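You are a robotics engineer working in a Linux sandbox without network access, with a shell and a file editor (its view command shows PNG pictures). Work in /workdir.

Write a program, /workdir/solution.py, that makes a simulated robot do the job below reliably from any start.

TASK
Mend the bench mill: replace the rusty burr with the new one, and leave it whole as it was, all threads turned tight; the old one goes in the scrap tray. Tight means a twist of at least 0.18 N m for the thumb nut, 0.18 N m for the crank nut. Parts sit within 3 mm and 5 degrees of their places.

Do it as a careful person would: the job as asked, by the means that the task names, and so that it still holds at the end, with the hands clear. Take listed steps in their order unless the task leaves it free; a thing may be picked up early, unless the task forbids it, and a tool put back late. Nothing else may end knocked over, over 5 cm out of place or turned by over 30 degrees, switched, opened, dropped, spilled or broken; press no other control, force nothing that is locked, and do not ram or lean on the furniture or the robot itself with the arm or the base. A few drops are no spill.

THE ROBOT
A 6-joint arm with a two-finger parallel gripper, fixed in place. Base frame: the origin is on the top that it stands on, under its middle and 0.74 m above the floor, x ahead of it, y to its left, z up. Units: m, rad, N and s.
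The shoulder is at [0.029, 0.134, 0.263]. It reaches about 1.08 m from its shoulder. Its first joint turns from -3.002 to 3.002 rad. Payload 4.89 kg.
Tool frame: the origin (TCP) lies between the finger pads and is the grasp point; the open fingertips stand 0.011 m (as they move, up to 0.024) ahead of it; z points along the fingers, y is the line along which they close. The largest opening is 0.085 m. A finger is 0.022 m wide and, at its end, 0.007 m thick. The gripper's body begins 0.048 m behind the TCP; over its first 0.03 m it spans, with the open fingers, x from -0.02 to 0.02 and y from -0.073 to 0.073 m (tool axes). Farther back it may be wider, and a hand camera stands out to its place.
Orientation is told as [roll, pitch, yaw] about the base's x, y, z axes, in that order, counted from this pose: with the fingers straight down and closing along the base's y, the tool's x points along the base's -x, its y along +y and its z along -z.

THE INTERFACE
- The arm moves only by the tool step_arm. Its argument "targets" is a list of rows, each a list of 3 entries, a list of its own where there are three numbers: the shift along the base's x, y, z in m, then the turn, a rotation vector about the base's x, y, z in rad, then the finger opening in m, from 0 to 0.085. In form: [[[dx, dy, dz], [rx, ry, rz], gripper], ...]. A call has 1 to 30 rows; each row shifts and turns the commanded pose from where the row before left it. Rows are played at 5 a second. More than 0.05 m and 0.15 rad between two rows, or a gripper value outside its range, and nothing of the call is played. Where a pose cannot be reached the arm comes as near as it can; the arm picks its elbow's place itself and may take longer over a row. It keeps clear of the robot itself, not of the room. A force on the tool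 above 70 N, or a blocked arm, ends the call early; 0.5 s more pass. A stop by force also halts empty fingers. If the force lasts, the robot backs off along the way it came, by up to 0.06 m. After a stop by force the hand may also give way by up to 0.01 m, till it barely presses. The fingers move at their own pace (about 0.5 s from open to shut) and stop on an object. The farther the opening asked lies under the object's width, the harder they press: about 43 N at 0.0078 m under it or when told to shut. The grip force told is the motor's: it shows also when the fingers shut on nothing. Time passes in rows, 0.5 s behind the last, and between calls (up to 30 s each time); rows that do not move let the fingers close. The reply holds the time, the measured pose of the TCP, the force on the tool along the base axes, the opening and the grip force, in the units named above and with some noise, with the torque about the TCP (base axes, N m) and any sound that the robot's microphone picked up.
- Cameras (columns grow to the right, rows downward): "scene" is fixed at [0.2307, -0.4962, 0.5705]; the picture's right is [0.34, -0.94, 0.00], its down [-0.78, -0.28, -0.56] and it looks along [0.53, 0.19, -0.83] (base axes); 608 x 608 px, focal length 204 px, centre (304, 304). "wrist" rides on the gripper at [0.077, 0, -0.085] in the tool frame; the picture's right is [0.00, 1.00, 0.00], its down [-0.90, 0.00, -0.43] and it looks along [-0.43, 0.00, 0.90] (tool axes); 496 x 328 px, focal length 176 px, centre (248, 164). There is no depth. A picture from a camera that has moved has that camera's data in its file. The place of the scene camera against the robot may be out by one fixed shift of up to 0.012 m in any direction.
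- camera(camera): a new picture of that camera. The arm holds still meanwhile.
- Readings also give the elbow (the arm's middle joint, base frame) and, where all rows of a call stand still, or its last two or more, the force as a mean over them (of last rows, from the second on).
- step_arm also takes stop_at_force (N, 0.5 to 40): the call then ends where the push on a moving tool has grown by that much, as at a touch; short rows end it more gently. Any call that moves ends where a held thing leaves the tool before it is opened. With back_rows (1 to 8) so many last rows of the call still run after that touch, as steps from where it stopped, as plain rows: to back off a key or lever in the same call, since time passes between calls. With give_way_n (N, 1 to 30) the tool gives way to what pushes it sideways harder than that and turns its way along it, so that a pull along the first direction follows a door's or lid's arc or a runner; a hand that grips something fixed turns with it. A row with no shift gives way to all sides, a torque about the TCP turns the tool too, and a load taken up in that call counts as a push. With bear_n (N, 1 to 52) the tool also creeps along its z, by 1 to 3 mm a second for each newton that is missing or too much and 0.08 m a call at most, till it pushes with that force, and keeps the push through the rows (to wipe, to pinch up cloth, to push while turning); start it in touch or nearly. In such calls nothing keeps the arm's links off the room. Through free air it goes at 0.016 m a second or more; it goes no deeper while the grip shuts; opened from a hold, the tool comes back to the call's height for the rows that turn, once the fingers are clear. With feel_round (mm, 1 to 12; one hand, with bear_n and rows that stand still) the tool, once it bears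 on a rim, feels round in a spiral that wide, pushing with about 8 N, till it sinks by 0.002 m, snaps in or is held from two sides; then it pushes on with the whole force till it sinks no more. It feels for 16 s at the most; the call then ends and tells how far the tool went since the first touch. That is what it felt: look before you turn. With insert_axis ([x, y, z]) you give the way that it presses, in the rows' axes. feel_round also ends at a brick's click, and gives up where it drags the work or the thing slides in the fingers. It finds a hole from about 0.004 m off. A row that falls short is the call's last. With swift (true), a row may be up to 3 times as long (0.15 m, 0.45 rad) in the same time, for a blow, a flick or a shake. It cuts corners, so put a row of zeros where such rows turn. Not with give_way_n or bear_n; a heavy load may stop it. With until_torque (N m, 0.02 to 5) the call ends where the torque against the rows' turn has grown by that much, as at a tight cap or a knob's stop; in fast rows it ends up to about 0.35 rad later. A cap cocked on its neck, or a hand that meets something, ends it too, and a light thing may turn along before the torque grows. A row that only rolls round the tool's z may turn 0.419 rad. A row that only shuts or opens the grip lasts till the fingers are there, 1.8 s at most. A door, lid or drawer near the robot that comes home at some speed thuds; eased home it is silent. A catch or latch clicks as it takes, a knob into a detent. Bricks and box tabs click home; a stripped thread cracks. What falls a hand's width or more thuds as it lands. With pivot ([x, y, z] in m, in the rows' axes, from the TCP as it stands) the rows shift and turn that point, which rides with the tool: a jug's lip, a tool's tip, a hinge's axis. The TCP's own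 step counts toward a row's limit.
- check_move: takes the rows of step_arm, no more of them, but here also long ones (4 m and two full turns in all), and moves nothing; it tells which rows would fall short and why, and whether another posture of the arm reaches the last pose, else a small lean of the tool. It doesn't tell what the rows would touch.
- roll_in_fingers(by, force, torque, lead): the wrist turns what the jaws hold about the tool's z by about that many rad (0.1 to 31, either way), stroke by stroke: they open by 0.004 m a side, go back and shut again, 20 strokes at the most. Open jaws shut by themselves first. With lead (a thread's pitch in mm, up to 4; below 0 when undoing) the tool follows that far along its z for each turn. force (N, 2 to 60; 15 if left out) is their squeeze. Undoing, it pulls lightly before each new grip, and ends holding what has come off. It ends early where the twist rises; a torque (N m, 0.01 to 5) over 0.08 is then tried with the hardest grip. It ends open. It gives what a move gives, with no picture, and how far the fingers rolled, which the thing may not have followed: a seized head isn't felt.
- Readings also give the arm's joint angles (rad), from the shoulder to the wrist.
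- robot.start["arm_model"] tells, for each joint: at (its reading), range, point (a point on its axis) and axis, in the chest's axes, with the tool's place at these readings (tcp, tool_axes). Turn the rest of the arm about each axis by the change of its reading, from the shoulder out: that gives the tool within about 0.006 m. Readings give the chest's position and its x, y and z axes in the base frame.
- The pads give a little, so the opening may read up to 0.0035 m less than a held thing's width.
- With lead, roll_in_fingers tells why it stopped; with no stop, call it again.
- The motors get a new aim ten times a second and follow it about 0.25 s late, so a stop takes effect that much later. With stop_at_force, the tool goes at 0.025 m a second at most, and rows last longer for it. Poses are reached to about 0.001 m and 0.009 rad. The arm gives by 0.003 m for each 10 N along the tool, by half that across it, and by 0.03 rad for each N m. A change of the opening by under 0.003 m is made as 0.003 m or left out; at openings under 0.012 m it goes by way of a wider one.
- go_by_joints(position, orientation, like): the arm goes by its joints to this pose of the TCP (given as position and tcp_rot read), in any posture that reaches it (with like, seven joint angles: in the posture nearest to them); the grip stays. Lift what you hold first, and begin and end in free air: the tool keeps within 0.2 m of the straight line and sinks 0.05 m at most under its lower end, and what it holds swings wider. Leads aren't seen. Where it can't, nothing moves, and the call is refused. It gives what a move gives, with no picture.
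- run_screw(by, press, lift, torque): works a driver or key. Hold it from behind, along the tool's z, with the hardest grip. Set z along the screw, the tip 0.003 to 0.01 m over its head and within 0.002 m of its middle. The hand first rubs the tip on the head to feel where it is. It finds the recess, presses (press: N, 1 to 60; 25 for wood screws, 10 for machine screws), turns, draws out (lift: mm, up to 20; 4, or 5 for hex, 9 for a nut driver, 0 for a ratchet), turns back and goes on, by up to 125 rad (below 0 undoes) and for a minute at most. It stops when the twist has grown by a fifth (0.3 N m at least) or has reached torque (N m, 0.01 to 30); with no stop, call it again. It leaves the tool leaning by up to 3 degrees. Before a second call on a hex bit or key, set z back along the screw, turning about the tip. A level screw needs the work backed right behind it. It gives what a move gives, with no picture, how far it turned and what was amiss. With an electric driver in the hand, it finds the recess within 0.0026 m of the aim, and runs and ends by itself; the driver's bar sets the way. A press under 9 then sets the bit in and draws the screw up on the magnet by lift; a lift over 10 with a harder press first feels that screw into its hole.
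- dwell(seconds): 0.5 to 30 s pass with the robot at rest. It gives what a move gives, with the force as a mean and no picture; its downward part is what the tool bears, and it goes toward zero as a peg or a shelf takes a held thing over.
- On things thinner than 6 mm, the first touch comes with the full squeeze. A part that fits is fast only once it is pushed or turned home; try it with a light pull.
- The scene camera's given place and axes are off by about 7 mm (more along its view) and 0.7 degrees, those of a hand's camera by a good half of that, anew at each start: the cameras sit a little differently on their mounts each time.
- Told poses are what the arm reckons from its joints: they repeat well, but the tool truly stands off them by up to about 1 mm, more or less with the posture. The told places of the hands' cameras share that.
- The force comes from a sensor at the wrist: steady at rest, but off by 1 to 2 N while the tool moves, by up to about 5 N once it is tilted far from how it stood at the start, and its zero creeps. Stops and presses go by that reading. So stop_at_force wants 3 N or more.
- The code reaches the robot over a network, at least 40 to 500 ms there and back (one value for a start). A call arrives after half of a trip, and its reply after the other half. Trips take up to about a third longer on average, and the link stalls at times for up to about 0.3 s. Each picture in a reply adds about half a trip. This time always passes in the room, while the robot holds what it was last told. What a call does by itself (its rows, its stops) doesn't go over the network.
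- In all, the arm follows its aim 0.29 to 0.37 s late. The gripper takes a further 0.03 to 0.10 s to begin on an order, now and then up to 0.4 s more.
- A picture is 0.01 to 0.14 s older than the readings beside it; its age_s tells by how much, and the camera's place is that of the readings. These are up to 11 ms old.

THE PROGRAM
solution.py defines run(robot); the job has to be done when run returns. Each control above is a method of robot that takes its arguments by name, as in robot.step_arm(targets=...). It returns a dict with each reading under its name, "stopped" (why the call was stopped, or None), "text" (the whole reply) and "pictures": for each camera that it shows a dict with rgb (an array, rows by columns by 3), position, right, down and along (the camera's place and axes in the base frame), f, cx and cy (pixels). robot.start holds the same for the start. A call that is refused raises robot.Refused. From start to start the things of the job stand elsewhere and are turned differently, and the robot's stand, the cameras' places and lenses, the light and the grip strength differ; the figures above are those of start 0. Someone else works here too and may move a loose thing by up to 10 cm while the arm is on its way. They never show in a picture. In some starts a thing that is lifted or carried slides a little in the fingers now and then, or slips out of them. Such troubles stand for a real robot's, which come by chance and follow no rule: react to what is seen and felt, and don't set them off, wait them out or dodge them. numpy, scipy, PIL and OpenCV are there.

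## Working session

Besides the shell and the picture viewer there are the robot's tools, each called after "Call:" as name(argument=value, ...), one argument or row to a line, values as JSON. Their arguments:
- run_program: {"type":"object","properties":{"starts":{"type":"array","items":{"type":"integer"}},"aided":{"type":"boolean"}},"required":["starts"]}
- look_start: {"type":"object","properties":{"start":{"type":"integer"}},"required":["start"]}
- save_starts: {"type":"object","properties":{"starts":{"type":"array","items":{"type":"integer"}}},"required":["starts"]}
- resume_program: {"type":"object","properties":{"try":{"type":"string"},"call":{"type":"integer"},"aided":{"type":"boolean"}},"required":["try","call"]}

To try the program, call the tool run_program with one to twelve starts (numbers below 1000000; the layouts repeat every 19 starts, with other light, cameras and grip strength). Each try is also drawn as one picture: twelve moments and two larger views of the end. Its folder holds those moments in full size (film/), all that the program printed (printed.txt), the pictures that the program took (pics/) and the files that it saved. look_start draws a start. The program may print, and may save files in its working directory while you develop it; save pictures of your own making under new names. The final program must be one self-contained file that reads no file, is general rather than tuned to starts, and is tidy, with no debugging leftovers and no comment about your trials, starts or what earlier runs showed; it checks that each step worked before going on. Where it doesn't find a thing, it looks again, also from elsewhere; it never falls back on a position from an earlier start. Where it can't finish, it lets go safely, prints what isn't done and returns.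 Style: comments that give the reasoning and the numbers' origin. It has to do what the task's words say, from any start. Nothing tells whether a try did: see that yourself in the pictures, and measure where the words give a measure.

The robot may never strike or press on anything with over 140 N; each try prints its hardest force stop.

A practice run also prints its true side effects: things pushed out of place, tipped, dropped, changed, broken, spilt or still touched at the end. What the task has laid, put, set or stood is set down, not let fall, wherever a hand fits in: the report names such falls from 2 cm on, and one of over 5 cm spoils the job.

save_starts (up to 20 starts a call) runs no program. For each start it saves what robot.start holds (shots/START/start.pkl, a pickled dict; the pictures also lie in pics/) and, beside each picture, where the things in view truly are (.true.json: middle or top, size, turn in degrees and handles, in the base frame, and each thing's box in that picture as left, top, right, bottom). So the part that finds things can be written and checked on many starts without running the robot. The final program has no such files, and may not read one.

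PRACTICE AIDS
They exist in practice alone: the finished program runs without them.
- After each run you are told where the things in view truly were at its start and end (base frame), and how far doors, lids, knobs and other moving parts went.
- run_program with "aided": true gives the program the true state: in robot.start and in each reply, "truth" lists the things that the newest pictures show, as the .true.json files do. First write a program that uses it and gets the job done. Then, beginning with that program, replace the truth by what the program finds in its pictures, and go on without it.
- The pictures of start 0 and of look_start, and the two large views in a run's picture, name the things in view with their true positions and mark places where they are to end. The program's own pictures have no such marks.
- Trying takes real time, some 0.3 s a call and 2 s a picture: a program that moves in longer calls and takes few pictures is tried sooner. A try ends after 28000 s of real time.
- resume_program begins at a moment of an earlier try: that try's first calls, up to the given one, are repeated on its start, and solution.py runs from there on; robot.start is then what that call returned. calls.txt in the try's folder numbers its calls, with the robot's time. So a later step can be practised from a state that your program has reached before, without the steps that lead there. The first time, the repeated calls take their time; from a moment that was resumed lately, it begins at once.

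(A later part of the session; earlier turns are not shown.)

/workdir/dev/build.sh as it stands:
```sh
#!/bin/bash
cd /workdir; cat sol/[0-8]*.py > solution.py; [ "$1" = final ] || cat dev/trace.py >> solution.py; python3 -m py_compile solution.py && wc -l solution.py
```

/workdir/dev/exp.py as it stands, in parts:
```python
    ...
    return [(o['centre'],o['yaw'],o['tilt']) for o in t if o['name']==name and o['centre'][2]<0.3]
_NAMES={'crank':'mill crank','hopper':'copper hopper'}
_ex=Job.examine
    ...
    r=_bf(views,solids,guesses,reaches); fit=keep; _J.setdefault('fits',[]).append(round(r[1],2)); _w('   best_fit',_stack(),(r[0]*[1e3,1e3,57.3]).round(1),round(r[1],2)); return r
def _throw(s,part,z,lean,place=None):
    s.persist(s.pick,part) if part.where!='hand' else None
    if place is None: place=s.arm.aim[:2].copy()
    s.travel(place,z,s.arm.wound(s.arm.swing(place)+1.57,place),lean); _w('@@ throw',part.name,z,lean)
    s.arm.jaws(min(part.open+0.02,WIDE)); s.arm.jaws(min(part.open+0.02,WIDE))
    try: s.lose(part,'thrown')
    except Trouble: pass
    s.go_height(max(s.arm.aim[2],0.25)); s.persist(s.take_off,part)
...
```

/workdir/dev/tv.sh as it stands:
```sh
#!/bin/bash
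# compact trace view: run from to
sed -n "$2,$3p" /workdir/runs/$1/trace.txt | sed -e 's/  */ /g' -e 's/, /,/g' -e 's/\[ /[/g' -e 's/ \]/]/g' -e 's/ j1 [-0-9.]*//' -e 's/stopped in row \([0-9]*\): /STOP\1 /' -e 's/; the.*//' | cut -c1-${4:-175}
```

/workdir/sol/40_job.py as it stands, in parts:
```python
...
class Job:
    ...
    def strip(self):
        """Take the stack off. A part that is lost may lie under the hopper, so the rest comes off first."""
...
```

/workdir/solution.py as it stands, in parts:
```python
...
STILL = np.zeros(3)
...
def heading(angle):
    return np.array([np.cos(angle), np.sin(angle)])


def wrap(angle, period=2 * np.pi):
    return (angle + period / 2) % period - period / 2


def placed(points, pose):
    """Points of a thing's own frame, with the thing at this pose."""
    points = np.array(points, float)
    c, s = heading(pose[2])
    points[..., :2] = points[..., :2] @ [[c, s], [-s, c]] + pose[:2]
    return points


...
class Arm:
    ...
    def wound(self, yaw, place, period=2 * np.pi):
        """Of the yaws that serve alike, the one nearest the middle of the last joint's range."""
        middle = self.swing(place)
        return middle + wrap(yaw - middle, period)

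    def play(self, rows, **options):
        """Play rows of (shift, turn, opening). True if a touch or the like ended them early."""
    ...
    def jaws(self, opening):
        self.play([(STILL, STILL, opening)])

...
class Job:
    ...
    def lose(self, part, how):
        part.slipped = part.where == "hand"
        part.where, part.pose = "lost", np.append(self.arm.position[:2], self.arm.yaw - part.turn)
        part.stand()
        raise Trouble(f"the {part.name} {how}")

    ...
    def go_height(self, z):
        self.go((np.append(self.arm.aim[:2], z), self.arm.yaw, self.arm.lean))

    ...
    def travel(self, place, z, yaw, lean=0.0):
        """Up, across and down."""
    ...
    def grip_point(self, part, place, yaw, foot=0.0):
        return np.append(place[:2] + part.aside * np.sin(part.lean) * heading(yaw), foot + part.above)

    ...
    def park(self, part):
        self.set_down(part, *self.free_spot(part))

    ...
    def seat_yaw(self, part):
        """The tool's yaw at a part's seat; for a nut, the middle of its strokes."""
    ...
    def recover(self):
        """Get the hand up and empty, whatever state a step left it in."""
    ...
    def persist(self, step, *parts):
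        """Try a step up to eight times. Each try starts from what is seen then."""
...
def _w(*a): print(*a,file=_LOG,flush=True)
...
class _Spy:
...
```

```bash
cd /workdir && python3 - <<'E'
s=open('dev/exp.py').read()
s=s[:s.index('def _throw(')]
s+='''
def _slip(s,part,rng):
    arm=s.arm
    if part.where!='hand': s.persist(s.pick,part)
    seat=placed(part.seat,s.mill); z=(0.13 if part in s.thumb_nuts else 0.19)+part.above
    yaw=s.seat_yaw(part)
    if part.long: yaw=arm.wound(s.mill[2]+part.turn,s.mill)
    if part in s.thumb_nuts: z=0.18
    s.travel(s.grip_point(part,seat,yaw),z,yaw,part.lean)
    th=rng.uniform(-np.pi,np.pi)
    if part in s.thumb_nuts: th=s.mill[2]+np.pi*(part.seat[0]<0)+rng.uniform(-1.7,1.7)
    k=int(rng.integers(1,4)); step=np.append(heading(th),0)*rng.uniform(0.02,0.04)
    _w('@@ slip',part.name,'dir %d'%np.degrees(wrap(th-s.mill[2])),'after %d mm'%(np.linalg.norm(step)*k*1e3))
    arm.play([(step,STILL,part.shut)]*k+[(step,STILL,part.open)]); arm.jaws(part.open)
    try: s.lose(part,'dropped')
    except Trouble: pass
    s.go_height(max(arm.aim[2],0.25)); s.persist(s.take_off,part); _w('@@ recovered at #%d'%arm.robot.n,arm.now['time_s'])
def run(robot):
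    s=Job(_Spy(robot)); s.persist(s.survey); rng=np.random.default_rng(int(s.mill[0]*1e3)+_SEED)
    for part,n in zip(s.parts,_COUNTS):
        try:
            if part is not s.new_burr: s.persist(s.take_off,part)
            for _ in range(n): _slip(s,part,rng)
            if part.where=='hand': s.park(part)
        except Trouble as t:
            _w('@@ FAILED',part.name,t)
            try: s.recover()
            except Trouble: pass
'''
s=s.replace("_NAMES={'crank'","_NAMES={'new burr':'burr','crank'")
open('dev/slip.py','w').write(s)
E
cat > dev/mkslip.sh <<'E'
#!/bin/bash
# usage: mkslip.sh seed counts
cd /workdir; dev/build.sh && sed -i 's/for attempt in range(8):/for attempt in range(4):/' solution.py && cat dev/slip.py >> solution.py && echo "_SEED=$1; _COUNTS=$2" >> solution.py && python3 -m py_compile solution.py
E
chmod +x dev/mkslip.sh; dev/mkslip.sh 0 "[2,3,1,1,4,2,1]"; cp solution.py /tmp/sol_slip.py
```

```text
1544 solution.py
```

Call:
run_program(
  starts=[201,208,202,204],
  aided=true,
)

```text
start 201: the program ran to its end; ended at 4262 s after 1830 calls; force stops 0; side effects: burr worn was dropped, not set down; burr nut0 was dropped, not set down; burr nut1 was dropped, not set down; burr crank was dropped, not set down; burr hopper was dropped, not set down; picture: runs/035_start201/film.png
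truly, at the start (base frame, m): bench mill middle [0.468, -0.348, 0.089], turned 13.0 degrees; grinding cone middle [0.468, -0.348, 0.086], turned 13.0 degrees; burr middle [0.268, -0.341, 0.011], turned 102.0 degrees; copper hopper middle [0.468, -0.348, 0.123], turned 13.0 degrees; mill crank middle [0.459, -0.307, 0.173], turned 103.0 degrees; thumb nut middle [0.398, -0.365, 0.112], turned 13.0 degrees; thumb nut middle [0.538, -0.331, 0.112], turned 13.0 degrees; crank nut middle [0.468, -0.348, 0.174], turned 13.0 degrees; rusty burr middle [0.468, -0.348, 0.087], turned 13.0 degrees; burr scrap top [0.702, -0.38, 0.004], turned 0.0 degrees; scrap tray middle [0.702, -0.38, 0.013], turned 0.0 degrees; leaflet middle [0.645, -0.07, 0.133], turned -1.0 degrees; white grounds cup middle [0.587, -0.595, 0.019], turned -14.0 degrees
truly, at the end (base frame, m): bench mill middle [0.468, -0.347, 0.089], turned 13.0 degrees; burr middle [0.549, -0.488, 0.011], turned 108.0 degrees; copper hopper middle [0.445, -0.554, 0.025], turned -9.0 degrees; mill crank middle [0.312, -0.159, 0.012], turned -101.0 degrees; thumb nut middle [0.417, -0.608, 0.008], turned -156.0 degrees; crank nut middle [0.348, -0.05, 0.012], turned 174.0 degrees; rusty burr middle [0.469, -0.347, 0.087], turned -31.0 degrees; burr scrap top [0.704, -0.38, 0.004], turned 0.0 degrees; white grounds cup middle [0.587, -0.595, 0.019], turned -14.0 degrees; scrap tray middle [0.704, -0.38, 0.013], turned 0.0 degrees; leaflet middle [0.657, -0.047, 0.133], turned -7.0 degrees
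Trouble: the hand has no room at the crank nut.
Trouble: the hand has no room at the crank nut.
Trouble: the hand has no room at the crank nut.
Trouble: the hand has no room at the crank nut.
Trouble: the fingers met something on the way down to the thumb nut.
Trouble: the hopper is nowhere to be seen.
Trouble: the hopper is nowhere to be seen.
Trouble: the hopper is nowhere to be seen.
Trouble: the hopper is nowhere to be seen.
Trouble: the rusty burr is nowhere to be seen.
Trouble: the rusty burr is nowhere to be seen.
Trouble: the rusty burr is nowhere to be seen.
Trouble: the rusty burr is nowhere to be seen.
Trouble: the fingers met something on the way down to the new burr.

start 208: the program ran to its end; ended at 4775 s after 1894 calls; force stops 0; side effects: burr hopper on the floor; burr worn was dropped, not set down; burr ring was dropped, not set down; burr hopper was dropped, not set down; burr nut1 was dropped, not set down; burr nut0 was dropped, not set down; picture: runs/035_start208/film.png
truly, at the start (base frame, m): bench mill middle [0.532, -0.411, 0.089], turned 16.0 degrees; grinding cone middle [0.532, -0.411, 0.086], turned 16.0 degrees; burr middle [0.261, -0.354, 0.011], turned 57.0 degrees; copper hopper middle [0.532, -0.411, 0.123], turned 16.0 degrees; mill crank middle [0.52, -0.37, 0.173], turned 106.0 degrees; thumb nut middle [0.463, -0.431, 0.112], turned 16.0 degrees; thumb nut middle [0.601, -0.392, 0.112], turned 16.0 degrees; crank nut middle [0.532, -0.411, 0.174], turned 16.0 degrees; rusty burr middle [0.532, -0.411, 0.087], turned 16.0 degrees; burr scrap top [0.752, -0.38, 0.004], turned 0.0 degrees
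truly, at the end (base frame, m): bench mill middle [0.484, -0.438, 0.089], turned 48.0 degrees; grinding cone middle [0.483, -0.438, 0.086], turned 36.0 degrees; burr middle [0.355, -0.409, 0.025], turned 153.0 degrees; copper hopper middle [0.379, -0.881, -0.715], turned 85.0 degrees; mill crank middle [0.673, -0.37, 0.024], turned 135.0 degrees; thumb nut middle [0.352, -0.21, 0.008], turned 69.0 degrees; thumb nut middle [0.492, -0.271, 0.008], turned 120.0 degrees; crank nut middle [0.432, -0.218, 0.011], turned 135.0 degrees; rusty burr middle [0.432, -0.132, 0.011], turned 55.0 degrees; burr scrap top [0.757, -0.382, 0.004], turned -1.0 degrees; leaflet middle [0.811, -0.123, 0.133], turned 17.0 degrees; scrap tray middle [0.757, -0.382, 0.013], turned -1.0 degrees
Trouble: the fingers met something on the way down to the crank.
Trouble: the fingers met something on the way down to the crank.
Trouble: the crank is not where the fingers shut.
Trouble: the crank is not where the fingers shut.
Trouble: the hopper slipped out of the fingers.
Trouble: the hopper is nowhere to be seen.
Trouble: the hopper is nowhere to be seen.
Trouble: the hopper is nowhere to be seen.
Trouble: the place for the rusty burr is not clear.
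Trouble: the rusty burr does not stay in its place.
Trouble: the rusty burr does not stay in its place.
Trouble: the rusty burr does not stay in its place.
Trouble: the rusty burr does not stay in its place.

start 202: the program ran to its end; ended at 4487 s after 1682 calls; force stops 0; side effects: burr worn was dropped, not set down; burr nut0 was dropped, not set down; burr ring was dropped, not set down; burr hopper was dropped, not set down; burr nut1 was dropped, not set down; burr crank was dropped, not set down; picture: runs/035_start202/film.png
truly, at the start (base frame, m): bench mill middle [0.491, -0.35, 0.089], turned -46.0 degrees; grinding cone middle [0.491, -0.35, 0.086], turned -46.0 degrees; burr middle [0.258, -0.474, 0.011], turned -59.0 degrees; copper hopper middle [0.491, -0.35, 0.123], turned -46.0 degrees; mill crank middle [0.522, -0.32, 0.173], turned 44.0 degrees; thumb nut middle [0.441, -0.298, 0.112], turned -46.0 degrees; thumb nut middle [0.541, -0.402, 0.112], turned -46.0 degrees; crank nut middle [0.491, -0.35, 0.174], turned -46.0 degrees; rusty burr middle [0.491, -0.35, 0.087], turned -46.0 degrees; burr scrap top [0.752, -0.33, 0.004], turned 0.0 degrees; leaflet middle [0.615, -0.059, 0.133], turned 2.0 degrees
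truly, at the end (base frame, m): bench mill middle [0.49, -0.35, 0.089], turned -46.0 degrees; grinding cone middle [0.491, -0.35, 0.086], turned -46.0 degrees; burr middle [0.771, -0.49, 0.011], turned -112.0 degrees; copper hopper middle [0.635, -0.353, 0.027], turned -35.0 degrees; mill crank middle [0.216, -0.305, 0.019], turned -73.0 degrees; thumb nut middle [0.247, -0.331, 0.008], turned 20.0 degrees; thumb nut middle [0.406, -0.491, 0.008], turned -38.0 degrees; rusty burr middle [0.582, -0.162, 0.024], turned 32.0 degrees; burr scrap top [0.752, -0.33, 0.004], turned 0.0 degrees; white grounds cup middle [0.637, -0.545, 0.019], turned -14.0 degrees; scrap tray middle [0.752, -0.33, 0.013], turned 0.0 degrees
Trouble: the fingers met something on the way down to the crank nut.
Trouble: the fingers met something on the way down to the crank nut.
Trouble: the fingers met something on the way down to the crank nut.
Trouble: the fingers met something on the way down to the crank nut.
Trouble: the crank does not stay in its place.
Trouble: the crank does not stay in its place.
Trouble: the crank does not stay in its place.
Trouble: the crank does not stay in its place.
Trouble: the hopper is nowhere to be seen.
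Trouble: the hopper is nowhere to be seen.
Trouble: the hopper is nowhere to be seen.
Trouble: the hopper is nowhere to be seen.
Trouble: the rusty burr is nowhere to be seen.
Trouble: the rusty burr is nowhere to be seen.
Trouble: the rusty burr is nowhere to be seen.
Trouble: the rusty burr is nowhere to be seen.

start 204: the program ran to its end; ended at 5293 s after 1930 calls; force stops 0; side effects: burr worn was dropped, not set down; burr hopper was dropped, not set down; burr nut1 was dropped, not set down; burr ring was dropped, not set down; burr nut0 was dropped, not set down; burr crank was dropped, not set down; picture: runs/035_start204/film.png
truly, at the start (base frame, m): bench mill middle [0.505, -0.275, 0.089], turned -4.0 degrees; burr middle [0.418, -0.522, 0.011], turned -90.0 degrees; copper hopper middle [0.505, -0.275, 0.123], turned -4.0 degrees; mill crank middle [0.508, -0.233, 0.173], turned 86.0 degrees; thumb nut middle [0.433, -0.271, 0.112], turned -4.0 degrees; thumb nut middle [0.577, -0.28, 0.112], turned -4.0 degrees; crank nut middle [0.505, -0.275, 0.174], turned -4.0 degrees; rusty burr middle [0.505, -0.275, 0.087], turned -4.0 degrees; burr scrap top [0.752, -0.33, 0.004], turned 0.0 degrees
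truly, at the end (base frame, m): bench mill middle [0.505, -0.275, 0.089], turned -4.0 degrees; grinding cone middle [0.505, -0.275, 0.086], turned -4.0 degrees; burr middle [0.404, -0.15, 0.024], turned 158.0 degrees; copper hopper middle [0.576, -0.105, 0.025], turned -40.0 degrees; mill crank middle [0.328, -0.125, 0.019], turned -73.0 degrees; thumb nut middle [0.445, -0.105, 0.008], turned -7.0 degrees; thumb nut middle [0.546, -0.436, 0.008], turned 171.0 degrees; rusty burr middle [0.505, -0.275, 0.087], turned 60.0 degrees; burr scrap top [0.754, -0.331, 0.004], turned 1.0 degrees; leaflet middle [0.665, 0.014, 0.133], turned -16.0 degrees
Trouble: the hand has no room at the crank nut.
Trouble: the hand has no room at the crank nut.
Trouble: the hand has no room at the crank nut.
Trouble: the hand has no room at the crank nut.
Trouble: the crank does not stay in its place.
Trouble: the hand has no room at the crank.
Trouble: the hand has no room at the crank.
Trouble: the hand has no room at the crank.
Trouble: the hand has no room at the crank.
Trouble: the hopper is nowhere to be seen.
Trouble: the hopper is nowhere to be seen.
Trouble: the hopper is nowhere to be seen.
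Trouble: the hopper is nowhere to be seen.
Trouble: the rusty burr is nowhere to be seen.
Trouble: the rusty burr is nowhere to be seen.
Trouble: the rusty burr is nowhere to be seen.
Trouble: the rusty burr is nowhere to be seen.
Trouble: the fingers met something on the way down to the new burr.
Trouble: the new burr is not where the fingers shut.
Trouble: the new burr is not where the fingers shut.
Trouble: the new burr slipped out of the fingers.
```

```bash
cd /workdir && cat > dev/sl.py <<'E'
import sys,re
for r in sys.argv[1:]:
    print('---',r); out=''; seen=None
    for i,l in enumerate(open(f'/workdir/runs/{r}/trace.txt'),1):
        l=l.strip()
        if l.startswith('@@ slip'):
            if out: print(out)
            out=f'{i}:'+l[8:]+' >'; seen=None
        elif l.startswith('@@ examine'):
            m=re.match(r'@@ examine (#\d+) [a-z ]*(\[.*\]) truth (.*)',l); R=eval(m[2]); T=eval(m[3])
            if R and T: t=min(T,key=lambda t:abs(t[0][0]*1e3-R[0][3][0])+abs(t[0][1]*1e3-R[0][3][1])); s=f'{R[0][0]:.2f}/{R[0][1]}/{R[0][2]}(z{t[0][2]*1e3:.0f},t{t[2]})'
            else: s='-'
            out+=' '+s
        elif l.startswith('!! TROUBLE') and 'dropped' not in l[-8:]: out+=f' [{i}:{l[11:].replace("the ","")}]'
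        elif l.startswith('@@ rec'): out+=' OK'
        elif l.startswith('@@ FAILED'): out+=' FAILED'
    print(out)
E
python3 dev/sl.py 035_start201 035_start208 035_start202 035_start204 | cut -c1-700
```

```text
--- 035_start201
91:crank nut dir 92 after 56 mm > 0.88/90/0(z12,t90) [163:hand met something on its way down] - 0.30/50/0(z12,t90) - 0.34/50/0(z12,t90) - 0.28/90/0(z12,t90) - 0.30/50/0(z12,t90) - - 0.48/90/0(z12,t90) 0.44/90/0(z12,t90) 0.47/90/0(z12,t90) 0.71/90/0(z12,t90) [590:hand has no room at crank nut] 0.33/90/0(z12,t90) 0.26/90/0(z12,t90) 0.41/90/0(z12,t90) 0.47/90/0(z12,t90) 0.32/90/0(z12,t90) 0.29/90/0(z12,t90) 0.68/90/0(z12,t90) [815:hand has no room at crank nut] 0.37/50/0(z12,t90) 0.66/90/0(z12,t90) [889:hand has no room at crank nut] 0.35/90/0(z12,t90) 0.27/90/0(z12,t90) 0.38/90/0(z12,t90) 0.47/90/0(z12,t90) 0.31/90/0(z12,t90) 0.29/90/0(z12,t90) - 0.67/90/0(z12,t90) [1149:hand has no room at cr
1177:crank dir -170 after 90 mm > 0.20/-86/0(z12,t86) 0.67/-86/0(z12,t86) 0.79/-86/0(z12,t86) 0.95/0/0(z19,t0) OK
1547:crank dir 49 after 117 mm > - 0.90/-86/0(z12,t86) 0.70/-86/0(z12,t86) 0.96/0/0(z19,t0) OK
1942:crank dir 142 after 29 mm > 0.58/0/0(z8,t163) 0.58/0/0(z8,t163) 0.46/0/0(z8,t163) 0.58/0/0(z8,t163) 0.59/0/0(z8,t163) - - 0.58/0/0(z8,t163) 0.49/86/0(z8,t163) OK
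2790:thumb nut dir 2 after 37 mm > 0.69/90/0(z12,t90) [2843:fingers met something on way down to thumb nut] 0.64/50/0(z12,t90) - 0.90/90/0(z12,t90) 0.96/90/0(z12,t90) - - 0.99/0/0(z8,t0) OK
3231:thumb nut dir -179 after 28 mm > - 0.98/180/0(z8,t180) 0.94/90/0(z12,t90) 0.97/0/0(z8,t0) OK
3470:hopper dir 92 after 24 mm > 0.99/0/0(z25,t0) OK
3592:hopper dir -43 after 28 mm > 0.59/0/20(z133,t22) - 0.59/0/9(z133,t22) 0.59/0/1(z133,t22) 0.59/0/17(z133,t22) - 0.59/0/9(z133,t22) 0.59/0/8(z133,t22) 0.59/0/1(z133,t22) 0.59/0/9(z133,t22) 0.59/0/17(z133,t22) 0.59/0/20(z133,t22) 0.58/0/28(z133,t22) 0.15/-74/0(z133,t22) 0.97/0/0(z25,t0) OK
4640:hopper dir -131 after 100 mm > 0.21/74/0(z25,t180) 0.18/74/0(z25,t180) 0.20/74/0(z25,t180) 0.37/74/0(z25,t180) 0.16/74/0(z25,t180) 0.18/74/0(z25,t180) [5184:hopper is nowhere to be seen] 0.21/74/0(z25,t180) 0.17/74/0(z25,t180) 0.20/74/0(z25,t180) 0.34/74/0(z25,t180) 0.16/74/0(z25,t180) 0.17/74/0(z25,t180) [5727:hopper is nowhere to be seen] 0.21/74/0(z25,t180) 0.17/74/0(z25,t180) 0.20/74/0(z25,t180) 0.35/74/0(z25,t180) 0.17/74/0(z25,t180) 0.18/74/0(z25,t180) [6270:hopper is nowhere to be seen] 0.21/74/0(z25,t180) 0.17/74/0(z25,t180) 0.19/74/0(z25,t180) 0.43/74/0(z25,t180) 0.16/-74/0(z25,t180) 0.17/74/0(z25,t180) 0.18/74/0(z25,t180) [6888:hopper is nowhere to be seen] [6889:eight tries a
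6907:rusty burr dir -136 after 21 mm > [6948:rusty burr is nowhere to be seen] [6985:rusty burr is nowhere to be seen] [7022:rusty burr is nowhere to be seen] [7059:rusty burr is nowhere to be seen] [7060:eight tries at a step failed] FAILED
7072:new burr dir -170 after 53 mm > 0.85/0/0(z11,t180) [7117:fingers met something on way down to new burr] 0.86/0/0(z11,t180) OK
--- 035_start208
92:crank nut dir 104 after 29 mm > 0.95/0/0(z8,t0) OK
155:crank nut dir 89 after 80 mm > 0.94/180/0(z8,t180) 0.96/180/0(z8,t180) 0.81/90/0(z12,t90) 1.00/0/0(z8,t0) OK
393:crank dir -50 after 37 mm > 0.59/0/0(z24,t86) 0.59/86/0(z24,t86) 0.59/0/0(z24,t86) 0.58/0/56(z24,t86) 0.59/0/0(z24,t86) 0.58/0/20(z24,t86) 0.59/0/0(z24,t86) 0.58/0/16(z24,t86) 0.59/0/0(z24,t86) 0.58/0/4(z24,t86) 0.59/0/0(z24,t86) 0.59/0/0(z24,t86) [1415:fingers met something on way down to crank] 0.59/0/0(z24,t86) 0.58/0/16(z24,t86) 0.58/0/12(z24,t86) 0.59/0/0(z24,t86) 0.59/0/0(z24,t86) 0.59/0/0(z24,t86) 0.43/86/0(z24,t86) 0.63/86/0(z24,t86) [2095:fingers met something on way down to crank] 0.57/0/16(z24,t86) 0.57/0/16(z24,t86) 0.59/0/0(z24,t86) 0.59/0/0(z24,t86) 0.59/0/0(z24,t86) 0.59/0/0(z24,t86) 0.49/86/0(z24,t86) 0.59/0/0(z24,t86) 0.58/0/8(z24,t86) 0.59/0/0(z24,t86) 0.41/86/0(z24,t86
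4525:thumb nut dir 75 after 85 mm > 0.95/0/0(z8,t0) OK
4670:thumb nut dir 105 after 27 mm > - 0.88/180/0(z8,t180) 0.92/90/0(z12,t90) 0.96/0/0(z8,t0) OK
4907:hopper dir -120 after 91 mm > 0.95/0/0(z25,t0) OK
5016:hopper dir -61 after 119 mm > 0.95/0/0(z25,t0) OK
5133:hopper dir 155 after 37 mm > - - 1.00/0/0(z25,t0) OK
5431:hopper dir -144 after 74 mm > 0.35/74/0(z105,t35) 0.26/-74/0(z105,t35) 0.60/0/76(z105,t35) 0.19/-74/0(z105,t35) 0.14/-74/0(z105,t35) 0.58/0/72(z105,t35) 0.58/0/72(z105,t35) 0.58/0/72(z105,t35) 0.22/74/0(z105,t35) [6175:arm did not get to where it was sent] - [6178:arm did not get to where it was sent] [6184:hopper slipped out of fingers] 0.25/-74/0(z105,t61) 0.19/-74/0(z105,t61) [6358:arm did not get to where it was sent] - [6361:arm did not get to where it was sent] [6413:hopper is nowhere to be seen] [6500:hopper is nowhere to be seen] [6587:hopper is nowhere to be seen] [6588:eight tries at a step failed] FAILED
6611:rusty burr dir 126 after 69 mm > - [6685:place for rusty burr is not clear] OK - 0.60/0/0(z11,t180) - [6920:rusty burr does not stay in its place] - 0.60/0/0(z11,t180) - 0.59/0/0(z11,t180) [7220:rusty burr does not stay in its place] - 0.59/0/0(z11,t180) 0.60/0/0(z11,t180) - [7520:rusty burr does not stay in its place] 0.60/0/0(z11,t180) 0.60/0/0(z11,t180) 0.59/0/0(z11,t180) - [7820:rusty burr does not stay in its place] [7821:eight tries at a step failed] FAILED 0.93/0/0(z11,t0)
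7873:new burr dir 139 after 25 mm > 0.59/0/0(z25,t90) 0.57/0/24(z25,t90) OK
--- 035_start202
91:crank nut dir 141 after 52 mm > - [147:fingers met something on way down to crank nut] - [201:fingers met something on way down to crank nut] - [255:fingers met something on way down to crank nut] - [309:fingers met something on way down to crank nut] [310:eight tries at a step failed] FAILED
339:crank dir -101 after 73 mm > - - - OK
653:crank dir -63 after 72 mm > - - - OK - - - [1263:crank does not stay in its place] - - - - [1663:crank does not stay in its place] - - - - [2063:crank does not stay in its place] - - - - [2463:crank does not stay in its place] [2464:eight tries at a step failed] FAILED
2550:thumb nut dir 59 after 38 mm > - - - - - - - OK
2939:thumb nut dir -120 after 77 mm > - OK
3016:hopper dir 119 after 98 mm > - - - - - - - - - - - - - - - - - - - - - - OK - - - - - - - - - - -
5410:hopper dir 16 after 52 mm > - - - - - - - [6029:hopper is nowhere to be seen] - - - - - - - [6643:hopper is nowhere to be seen] - - - - - - - - [7334:hopper is nowhere to be seen] - - - - - - - [7949:hopper is nowhere to be seen] [7950:eight tries at a step failed] FAILED
7966:rusty burr dir 70 after 36 mm > - OK - - -
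8151:rusty burr dir 44 after 111 mm > - [8221:rusty burr is nowhere to be seen] - [8286:rusty burr is nowhere to be seen] - [8352:rusty burr is nowhere to be seen] - [8418:rusty burr is nowhere to be seen] [8419:eight tries at a step failed] FAILED
8435:new burr dir 17 after 99 mm > - OK
--- 035_start204
90:crank nut dir 129 after 20 mm > 0.29/90/0(z-323,t90) - 0.46/90/0(z-323,t90) 0.29/50/0(z-323,t90) - 0.52/90/0(z-323,t90) - 0.51/90/0(z-323,t90) 0.39/50/0(z-323,t90) - - 0.58/0/32(z-323,t90) - 0.33/50/0(z-323,t90) 0.59/0/0(z-323,t90) [618:hand has no room at crank nut] 0.31/90/0(z-323,t90) - 0.57/90/0(z-323,t90) 0.48/90/0(z-323,t90) 0.27/50/0(z-323,t90) - - 0.47/90/0(z-323,t90) - - - - - - 0.41/90/0(z-323,t90) [1088:hand has no room at crank nut] - 0.32/90/0(z-323,t90) 0.56/50/0(z-323,t90) 0.41/90/0(z-323,t90) 0.41/90/0(z-323,t90) - - 0.49/50/0(z-323,t90) 0.58/0/0(z-323,t90) - - - 0.38/90/0(z-323,t90) - 0.60/50/0(z-323,t90) [1616:hand has no room at crank nut] 0.30/90/0(z-323,t90) - 0.54/90
2155:crank dir -176 after 106 mm > 0.95/0/0(z19,t0) OK 0.92/0/0(z19,t0) 0.86/0/0(z19,t0) 0.89/0/0(z19,t0) [2570:crank does not stay in its place] 0.89/0/0(z19,t0) 0.90/0/0(z19,t0) 0.89/0/0(z19,t0)
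2877:crank dir 7 after 79 mm > 0.97/0/0(z19,t0) OK [2990:hand has no room at crank] [2994:hand has no room at crank] [2996:hand has no room at crank] [2998:hand has no room at crank] [2999:eight tries at a step failed] FAILED
3083:thumb nut dir 34 after 36 mm > 0.86/90/0(z12,t90) 0.90/90/0(z12,t90) 1.00/0/0(z8,t0) OK
3325:thumb nut dir -165 after 51 mm > 0.97/0/0(z8,t0) OK
3411:hopper dir 128 after 30 mm > 0.21/-74/0(z165,t18) - - 0.58/0/0(z165,t19) 0.58/0/0(z165,t19) 0.58/0/49(z165,t19) 0.58/0/0(z165,t19) 0.58/0/0(z165,t19) 0.58/0/0(z165,t19) 0.58/0/0(z165,t19) 0.59/0/25(z165,t19) - 0.30/0/0(z165,t19) 0.28/-74/0(z165,t19) - 1.00/0/0(z25,t0) OK
4438:hopper dir 59 after 72 mm > 0.22/-74/0(z25,t180) - 0.20/-74/0(z25,t180) 0.24/74/0(z25,t180) - - - 0.22/74/0(z25,t180) [5128:hopper is nowhere to be seen] 0.23/-74/0(z25,t180) - 0.20/-74/0(z25,t180) 0.32/-74/0(z25,t180) - 0.22/-74/0(z25,t180) - [5742:hopper is nowhere to be seen] 0.24/-74/0(z25,t180) 0.20/-74/0(z25,t180) - 0.25/74/0(z25,t180) 0.39/74/0(z25,t180) - 0.20/-74/0(z25,t180) 0.23/74/0(z25,t180) [6435:hopper is nowhere to be seen] - 0.27/-74/0(z25,t180) - 0.27/-74/0(z25,t180) 0.21/-74/0(z25,t180) 0.26/-74/0(z25,t180) - 0.20/74/0(z25,t180) [7127:hopper is nowhere to be seen] [7128:eight tries at a step failed] FAILED
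7144:rusty burr dir -11 after 56 mm > 0.95/0/0(z11,t0) OK
7193:rusty burr dir 174 after 28 mm > [7234:rusty burr is nowhere to be seen] [7271:rusty burr is nowhere to be seen] [7308:rusty burr is nowhere to be seen] [7345:rusty burr is nowhere to be seen] [7346:eight tries at a step failed] FAILED
7358:new burr dir 118 after 60 mm > 0.57/0/32(z24,t90) 0.58/0/24(z24,t90) 0.31/0/0(z24,t90) [7484:fingers met something on way down to new burr] 0.59/0/8(z24,t90) 0.59/0/0(z24,t90) [7584:new burr is not where fingers shut] 0.59/0/0(z25,t90) 0.16/0/0(z25,t90) - 0.20/0/0(z25,t90) [7710:new burr is not where fingers shut] 0.58/0/8(z25,t90) 0.13/0/0(z25,t90) - 0.18/0/0(z25,t90) [7841:new burr slipped out of fingers] [7842:eight tries at a step failed] FAILED
```

```bash
cd /workdir && f() { dev/tv.sh $1 $2 $3 ${4:-150} | grep -v " search \|PIC circle\|go<travel\|best_fit examine"; }; f 035_start204 2155 2330 | head -24; echo; f 035_start204 2877 2992 | tail -14; echo; f 035_start202 653 1000 | grep "@@\|best_fit\|set_down" | head -12; echo; f 035_start201 91 165 | tail -12
```

```text
@@ slip crank dir -176 after 106 mm
#614 1958.3 [363.3 -274.8 216.9] [-0.002,0.0,-1.64] F [0.2,0.7,-0.3] Mz -0.01 w 0.038 
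#615 1959.7 [363.3 -274.8 216.9] [-0.002,0.0,-1.64] F [0.2,0.6,-0.2] Mz -0.02 w 0.038 
!! TROUBLE the crank dropped
#616 1961.0 go<go_height [363.5 -274.6 250.] [-0.002,0.0,-1.64] F [-0.5,-0.6,-0.9] Mz -0.03 w 0.038 
== take_off crank
#618 PIC look_at<lookouts ('mill crank',[0.355,-0.237,0.019],132.0,0)
@@ examine #625 crank [(0.95,0,0,[327,-206,42]),(0.596,0,0,[328,-209,41])] truth [([0.355,-0.237,0.019],132.0,0)]
#628 1994.5 feel_to<feel_to [327.9 -200.1 34.6] [-0.005,0.314,1.37] F [-0.8,-0.7,0.2] Mz 0.0 w 0.0521 stop_at_force 
#629 1996.1 grasp<take [327.9 -200. 34.7] [-0.005,0.314,1.37] F [-0.6,1.1,4.1] Mz 0.04 w 0.0236 
#630 1998.9 feel_to<feel_to [328.1 -199.9 54.6] [-0.003,0.312,1.37] F [-0.3,0.2,-1.0] Mz -0.05 w 0.0236 stop_at_force 
#633 2008.2 feel_to<feel_to [330.1 -192.3 34.4] [-0.003,0.318,0.515] F [-0.7,-0.2,0.8] Mz 0.0 w 0.0236 stop_at_force STOP18 the force on the tool chan
#634 2009.8 set_down<park [330.1 -192.3 34.4] [-0.003,0.318,0.515] F [-1.0,-0.2,-0.1] Mz -0.01 w 0.0517 
#635 2011.4 go<go_height [330.3 -192.3 84.8] [-0.004,0.316,0.517] F [-0.7,-0.3,-0.2] Mz -0.04 w 0.0517 
@@ recovered at #635 2011.4
== pick crank
#638 PIC pick<persist ('mill crank',[0.32,-0.237,0.019],83.0,0)
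 best_fit spot<pick [313.8 -291.2 -6.5] 0.51
 best_fit spot<pick [313.1 -271.6 -9.3] 0.45
 best_fit spot<pick [326.6 -269.5 2.6] 0.38
#641 PIC look_at<lookouts

#733 2281.9 feel_to<feel_to [527.7 -179.1 166.2] [-0.007,-0.002,-2.728] F [-0.5,-0.5,0.2] Mz 0.01 w 0.0851 stop_at_force 
@@ examine #738 crank [(0.973,0,0,[524,-180,-145]),(0.598,0,0,[524,-178,-149])] truth [([0.5,-0.145,0.019],-55.0,0)]
#741 2307.4 feel_to<feel_to [525. -174.4 85.3] [-0.002,0.309,1.45] F [-0.4,-0.3,0.5] Mz -0.02 w 0.0524 stop_at_force 
#742 2312.1 feel_to<feel_to [524.9 -174.5 35.2] [-0.002,0.309,1.45] F [-0.8,0.7,0.2] Mz 0.0 w 0.0524 stop_at_force 
#743 2313.9 grasp<take [524.9 -174.4 35.2] [-0.002,0.309,1.45] F [-0.6,0.9,1.2] Mz -0.02 w 0.0228 
#744 2316.5 feel_to<feel_to [524.8 -174.4 55.] [-0.002,0.309,1.45] F [0.2,-0.1,-0.7] Mz -0.05 w 0.0228 stop_at_force 
#747 2324.5 feel_to<feel_to [347.1 -150.9 35.] [0.002,0.31,1.172] F [-0.3,-0.1,0.3] Mz 0.0 w 0.0228 stop_at_force STOP18 the force on the tool changed
#748 2326.1 set_down<park [347. -151. 35.] [0.002,0.31,1.172] F [-0.3,-0.3,0.0] Mz 0.0 w 0.0524 
#749 2327.7 go<go_height [347.5 -150.2 84.7] [-0.007,0.314,1.171] F [-0.7,-0.1,-0.2] Mz -0.01 w 0.0524 
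@@ recovered at #749 2327.7
== pick crank
!! TROUBLE the hand has no room at the crank
#752 2330.3 recover<persist [347.5 -150.3 84.6] [-0.007,0.314,1.171] F [-0.8,-0.3,-0.2] Mz -0.02 w 0.0663 
#753 2333.4 feel_to<feel_to [347.1 -149.9 114.5] [0.002,0.311,1.173] F [-0.3,0.2,-0.6] Mz -0.03 w 0.0663 stop_at_force 

@@ slip crank dir -63 after 72 mm
@@ examine #233 crank [(0.852,-86,0,[496,-565,164]),(0.582,0,0,[489,-558,174])] truth []
#244 714.0 set_down<park [251.1 -330.1 27.5] [-0.002,0.004,0.684] F [0.7,0.9,0.5] Mz 0.01 w 0.0521 
@@ examine #255 crank [(0.863,-86,0,[252,-330,217]),(0.588,0,0,[246,-334,237])] truth []
@@ examine #274 crank [(0.896,0,0,[254,-330,218]),(0.596,0,0,[254,-328,217])] truth []
@@ recovered at #274 790.6
 best_fit spot<pick [191.7 -251.6 217.6] 0.45
 best_fit spot<pick [208. -267.8 215.8] 0.53
 best_fit spot<pick [193.7 -276.1 231.1] 0.28

@@ examine #75 crank nut [(0.877,90,0,[336,-193,253]),(0.596,0,0,[337,-192,0])] truth [([0.337,-0.19,0.012],-17.0,90)]
#78 220.6 feel_to<feel_to [335.8 -192.5 27.] [0.002,0.002,1.249] F [0.8,-0.6,0.5] Mz 0.02 w 0.0403 stop_at_force 
#79 221.9 grasp<take [335.7 -192.5 27.] [0.002,0.002,1.248] F [0.4,-0.7,1.1] Mz 0.02 w 0.024 
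#80 224.1 feel_to<feel_to [335.8 -192.4 46.3] [0.002,0.002,1.248] F [0.4,0.1,-0.3] Mz -0.01 w 0.024 stop_at_force 
#137 246.7 feel_to<feel_to [348.6 -48.6 26.3] [0.0,-0.006,-1.688] F [-0.4,-0.2,-0.2] Mz 0.02 w 0.024 stop_at_force STOP17 the force on the tool change
#138 248.0 set_down<park [348.5 -48.5 26.5] [0.0,-0.006,-1.688] F [-0.2,-0.1,0.0] Mz 0.02 w 0.0397 
#139 249.2 go<go_height [348.3 -48.1 77.5] [0.0,-0.002,-1.687] F [-0.2,-0.5,0.0] Mz -0.01 w 0.0397 
#141 PIC look_at<lookouts ('crank nut',[0.348,-0.05,0.012],174.0,90)
#144 262.9 feel_to<feel_to [348.3 -47.2 211.2] [-0.002,0.004,-2.733] F [-0.1,0.8,1.1] Mz 0.02 w 0.0851 stop_at_force 
#145 267.6 feel_to<feel_to [348. -46.7 160.1] [-0.002,0.014,-2.733] F [-0.2,-0.5,0.0] Mz -0.01 w 0.0851 stop_at_force STOP19 the force on the tool cha
!! TROUBLE the hand met something on its way down
@@ examine #145 crank nut [] truth [([0.348,-0.05,0.012],174.0,90)]
```

```bash
cd /workdir; ls; wc -l sol/*; cat dev/build.sh; cat sol/10_head*
```

```text
__pycache__
dev
pics
runs
shots
sol
sol_v1
sol_v2
sol_v3
solution.py
start0
   52 sol/10_head.py
  237 sol/20_vision.py
  204 sol/25_models.py
  120 sol/30_arm.py
  881 sol/40_job.py
 1494 total
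#!/bin/bash
cd /workdir; cat sol/[0-8]*.py > solution.py; [ "$1" = final ] || cat dev/trace.py >> solution.py; python3 -m py_compile solution.py && wc -l solution.py
"""Mend the bench mill: take it apart, swap the burr, and build it up again.

Lengths are in m, angles in rad, forces in N. A pose on the table is (x, y, yaw).
The mill's own axes are u along its length and v along the crank.
"""
from functools import cache

import cv2
import numpy as np
from scipy import ndimage
from scipy.spatial.transform import Rotation

UP = np.array([0.0, 0.0, 1.0])
STILL = np.zeros(3)


class Trouble(Exception):
    """A step did not work out."""


def heading(angle):
    return np.array([np.cos(angle), np.sin(angle)])


def wrap(angle, period=2 * np.pi):
    return (angle + period / 2) % period - period / 2


def placed(points, pose):
    """Points of a thing's own frame, with the thing at this pose."""
    points = np.array(points, float)
    c, s = heading(pose[2])
    points[..., :2] = points[..., :2] @ [[c, s], [-s, c]] + pose[:2]
    return points


def ramp(value, low, high):
    return np.clip((value - low) / (high - low), 0, 1).astype(np.float32)


def circle(radius, z, u=0.0, v=0.0, count=16):
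    angle = np.arange(count) * 2 * np.pi / count
    return np.column_stack([u + radius * np.cos(angle), v + radius * np.sin(angle), np.full(count, z)])


def span(low, high, step=0.008):
    return np.linspace(low, high, int(np.ceil(abs(high - low) / step)) + 1)


def lattice(xs, ys, zs):
    return np.stack(np.meshgrid(xs, ys, zs, indexing="ij"), -1).reshape(-1, 3).astype(float)
```

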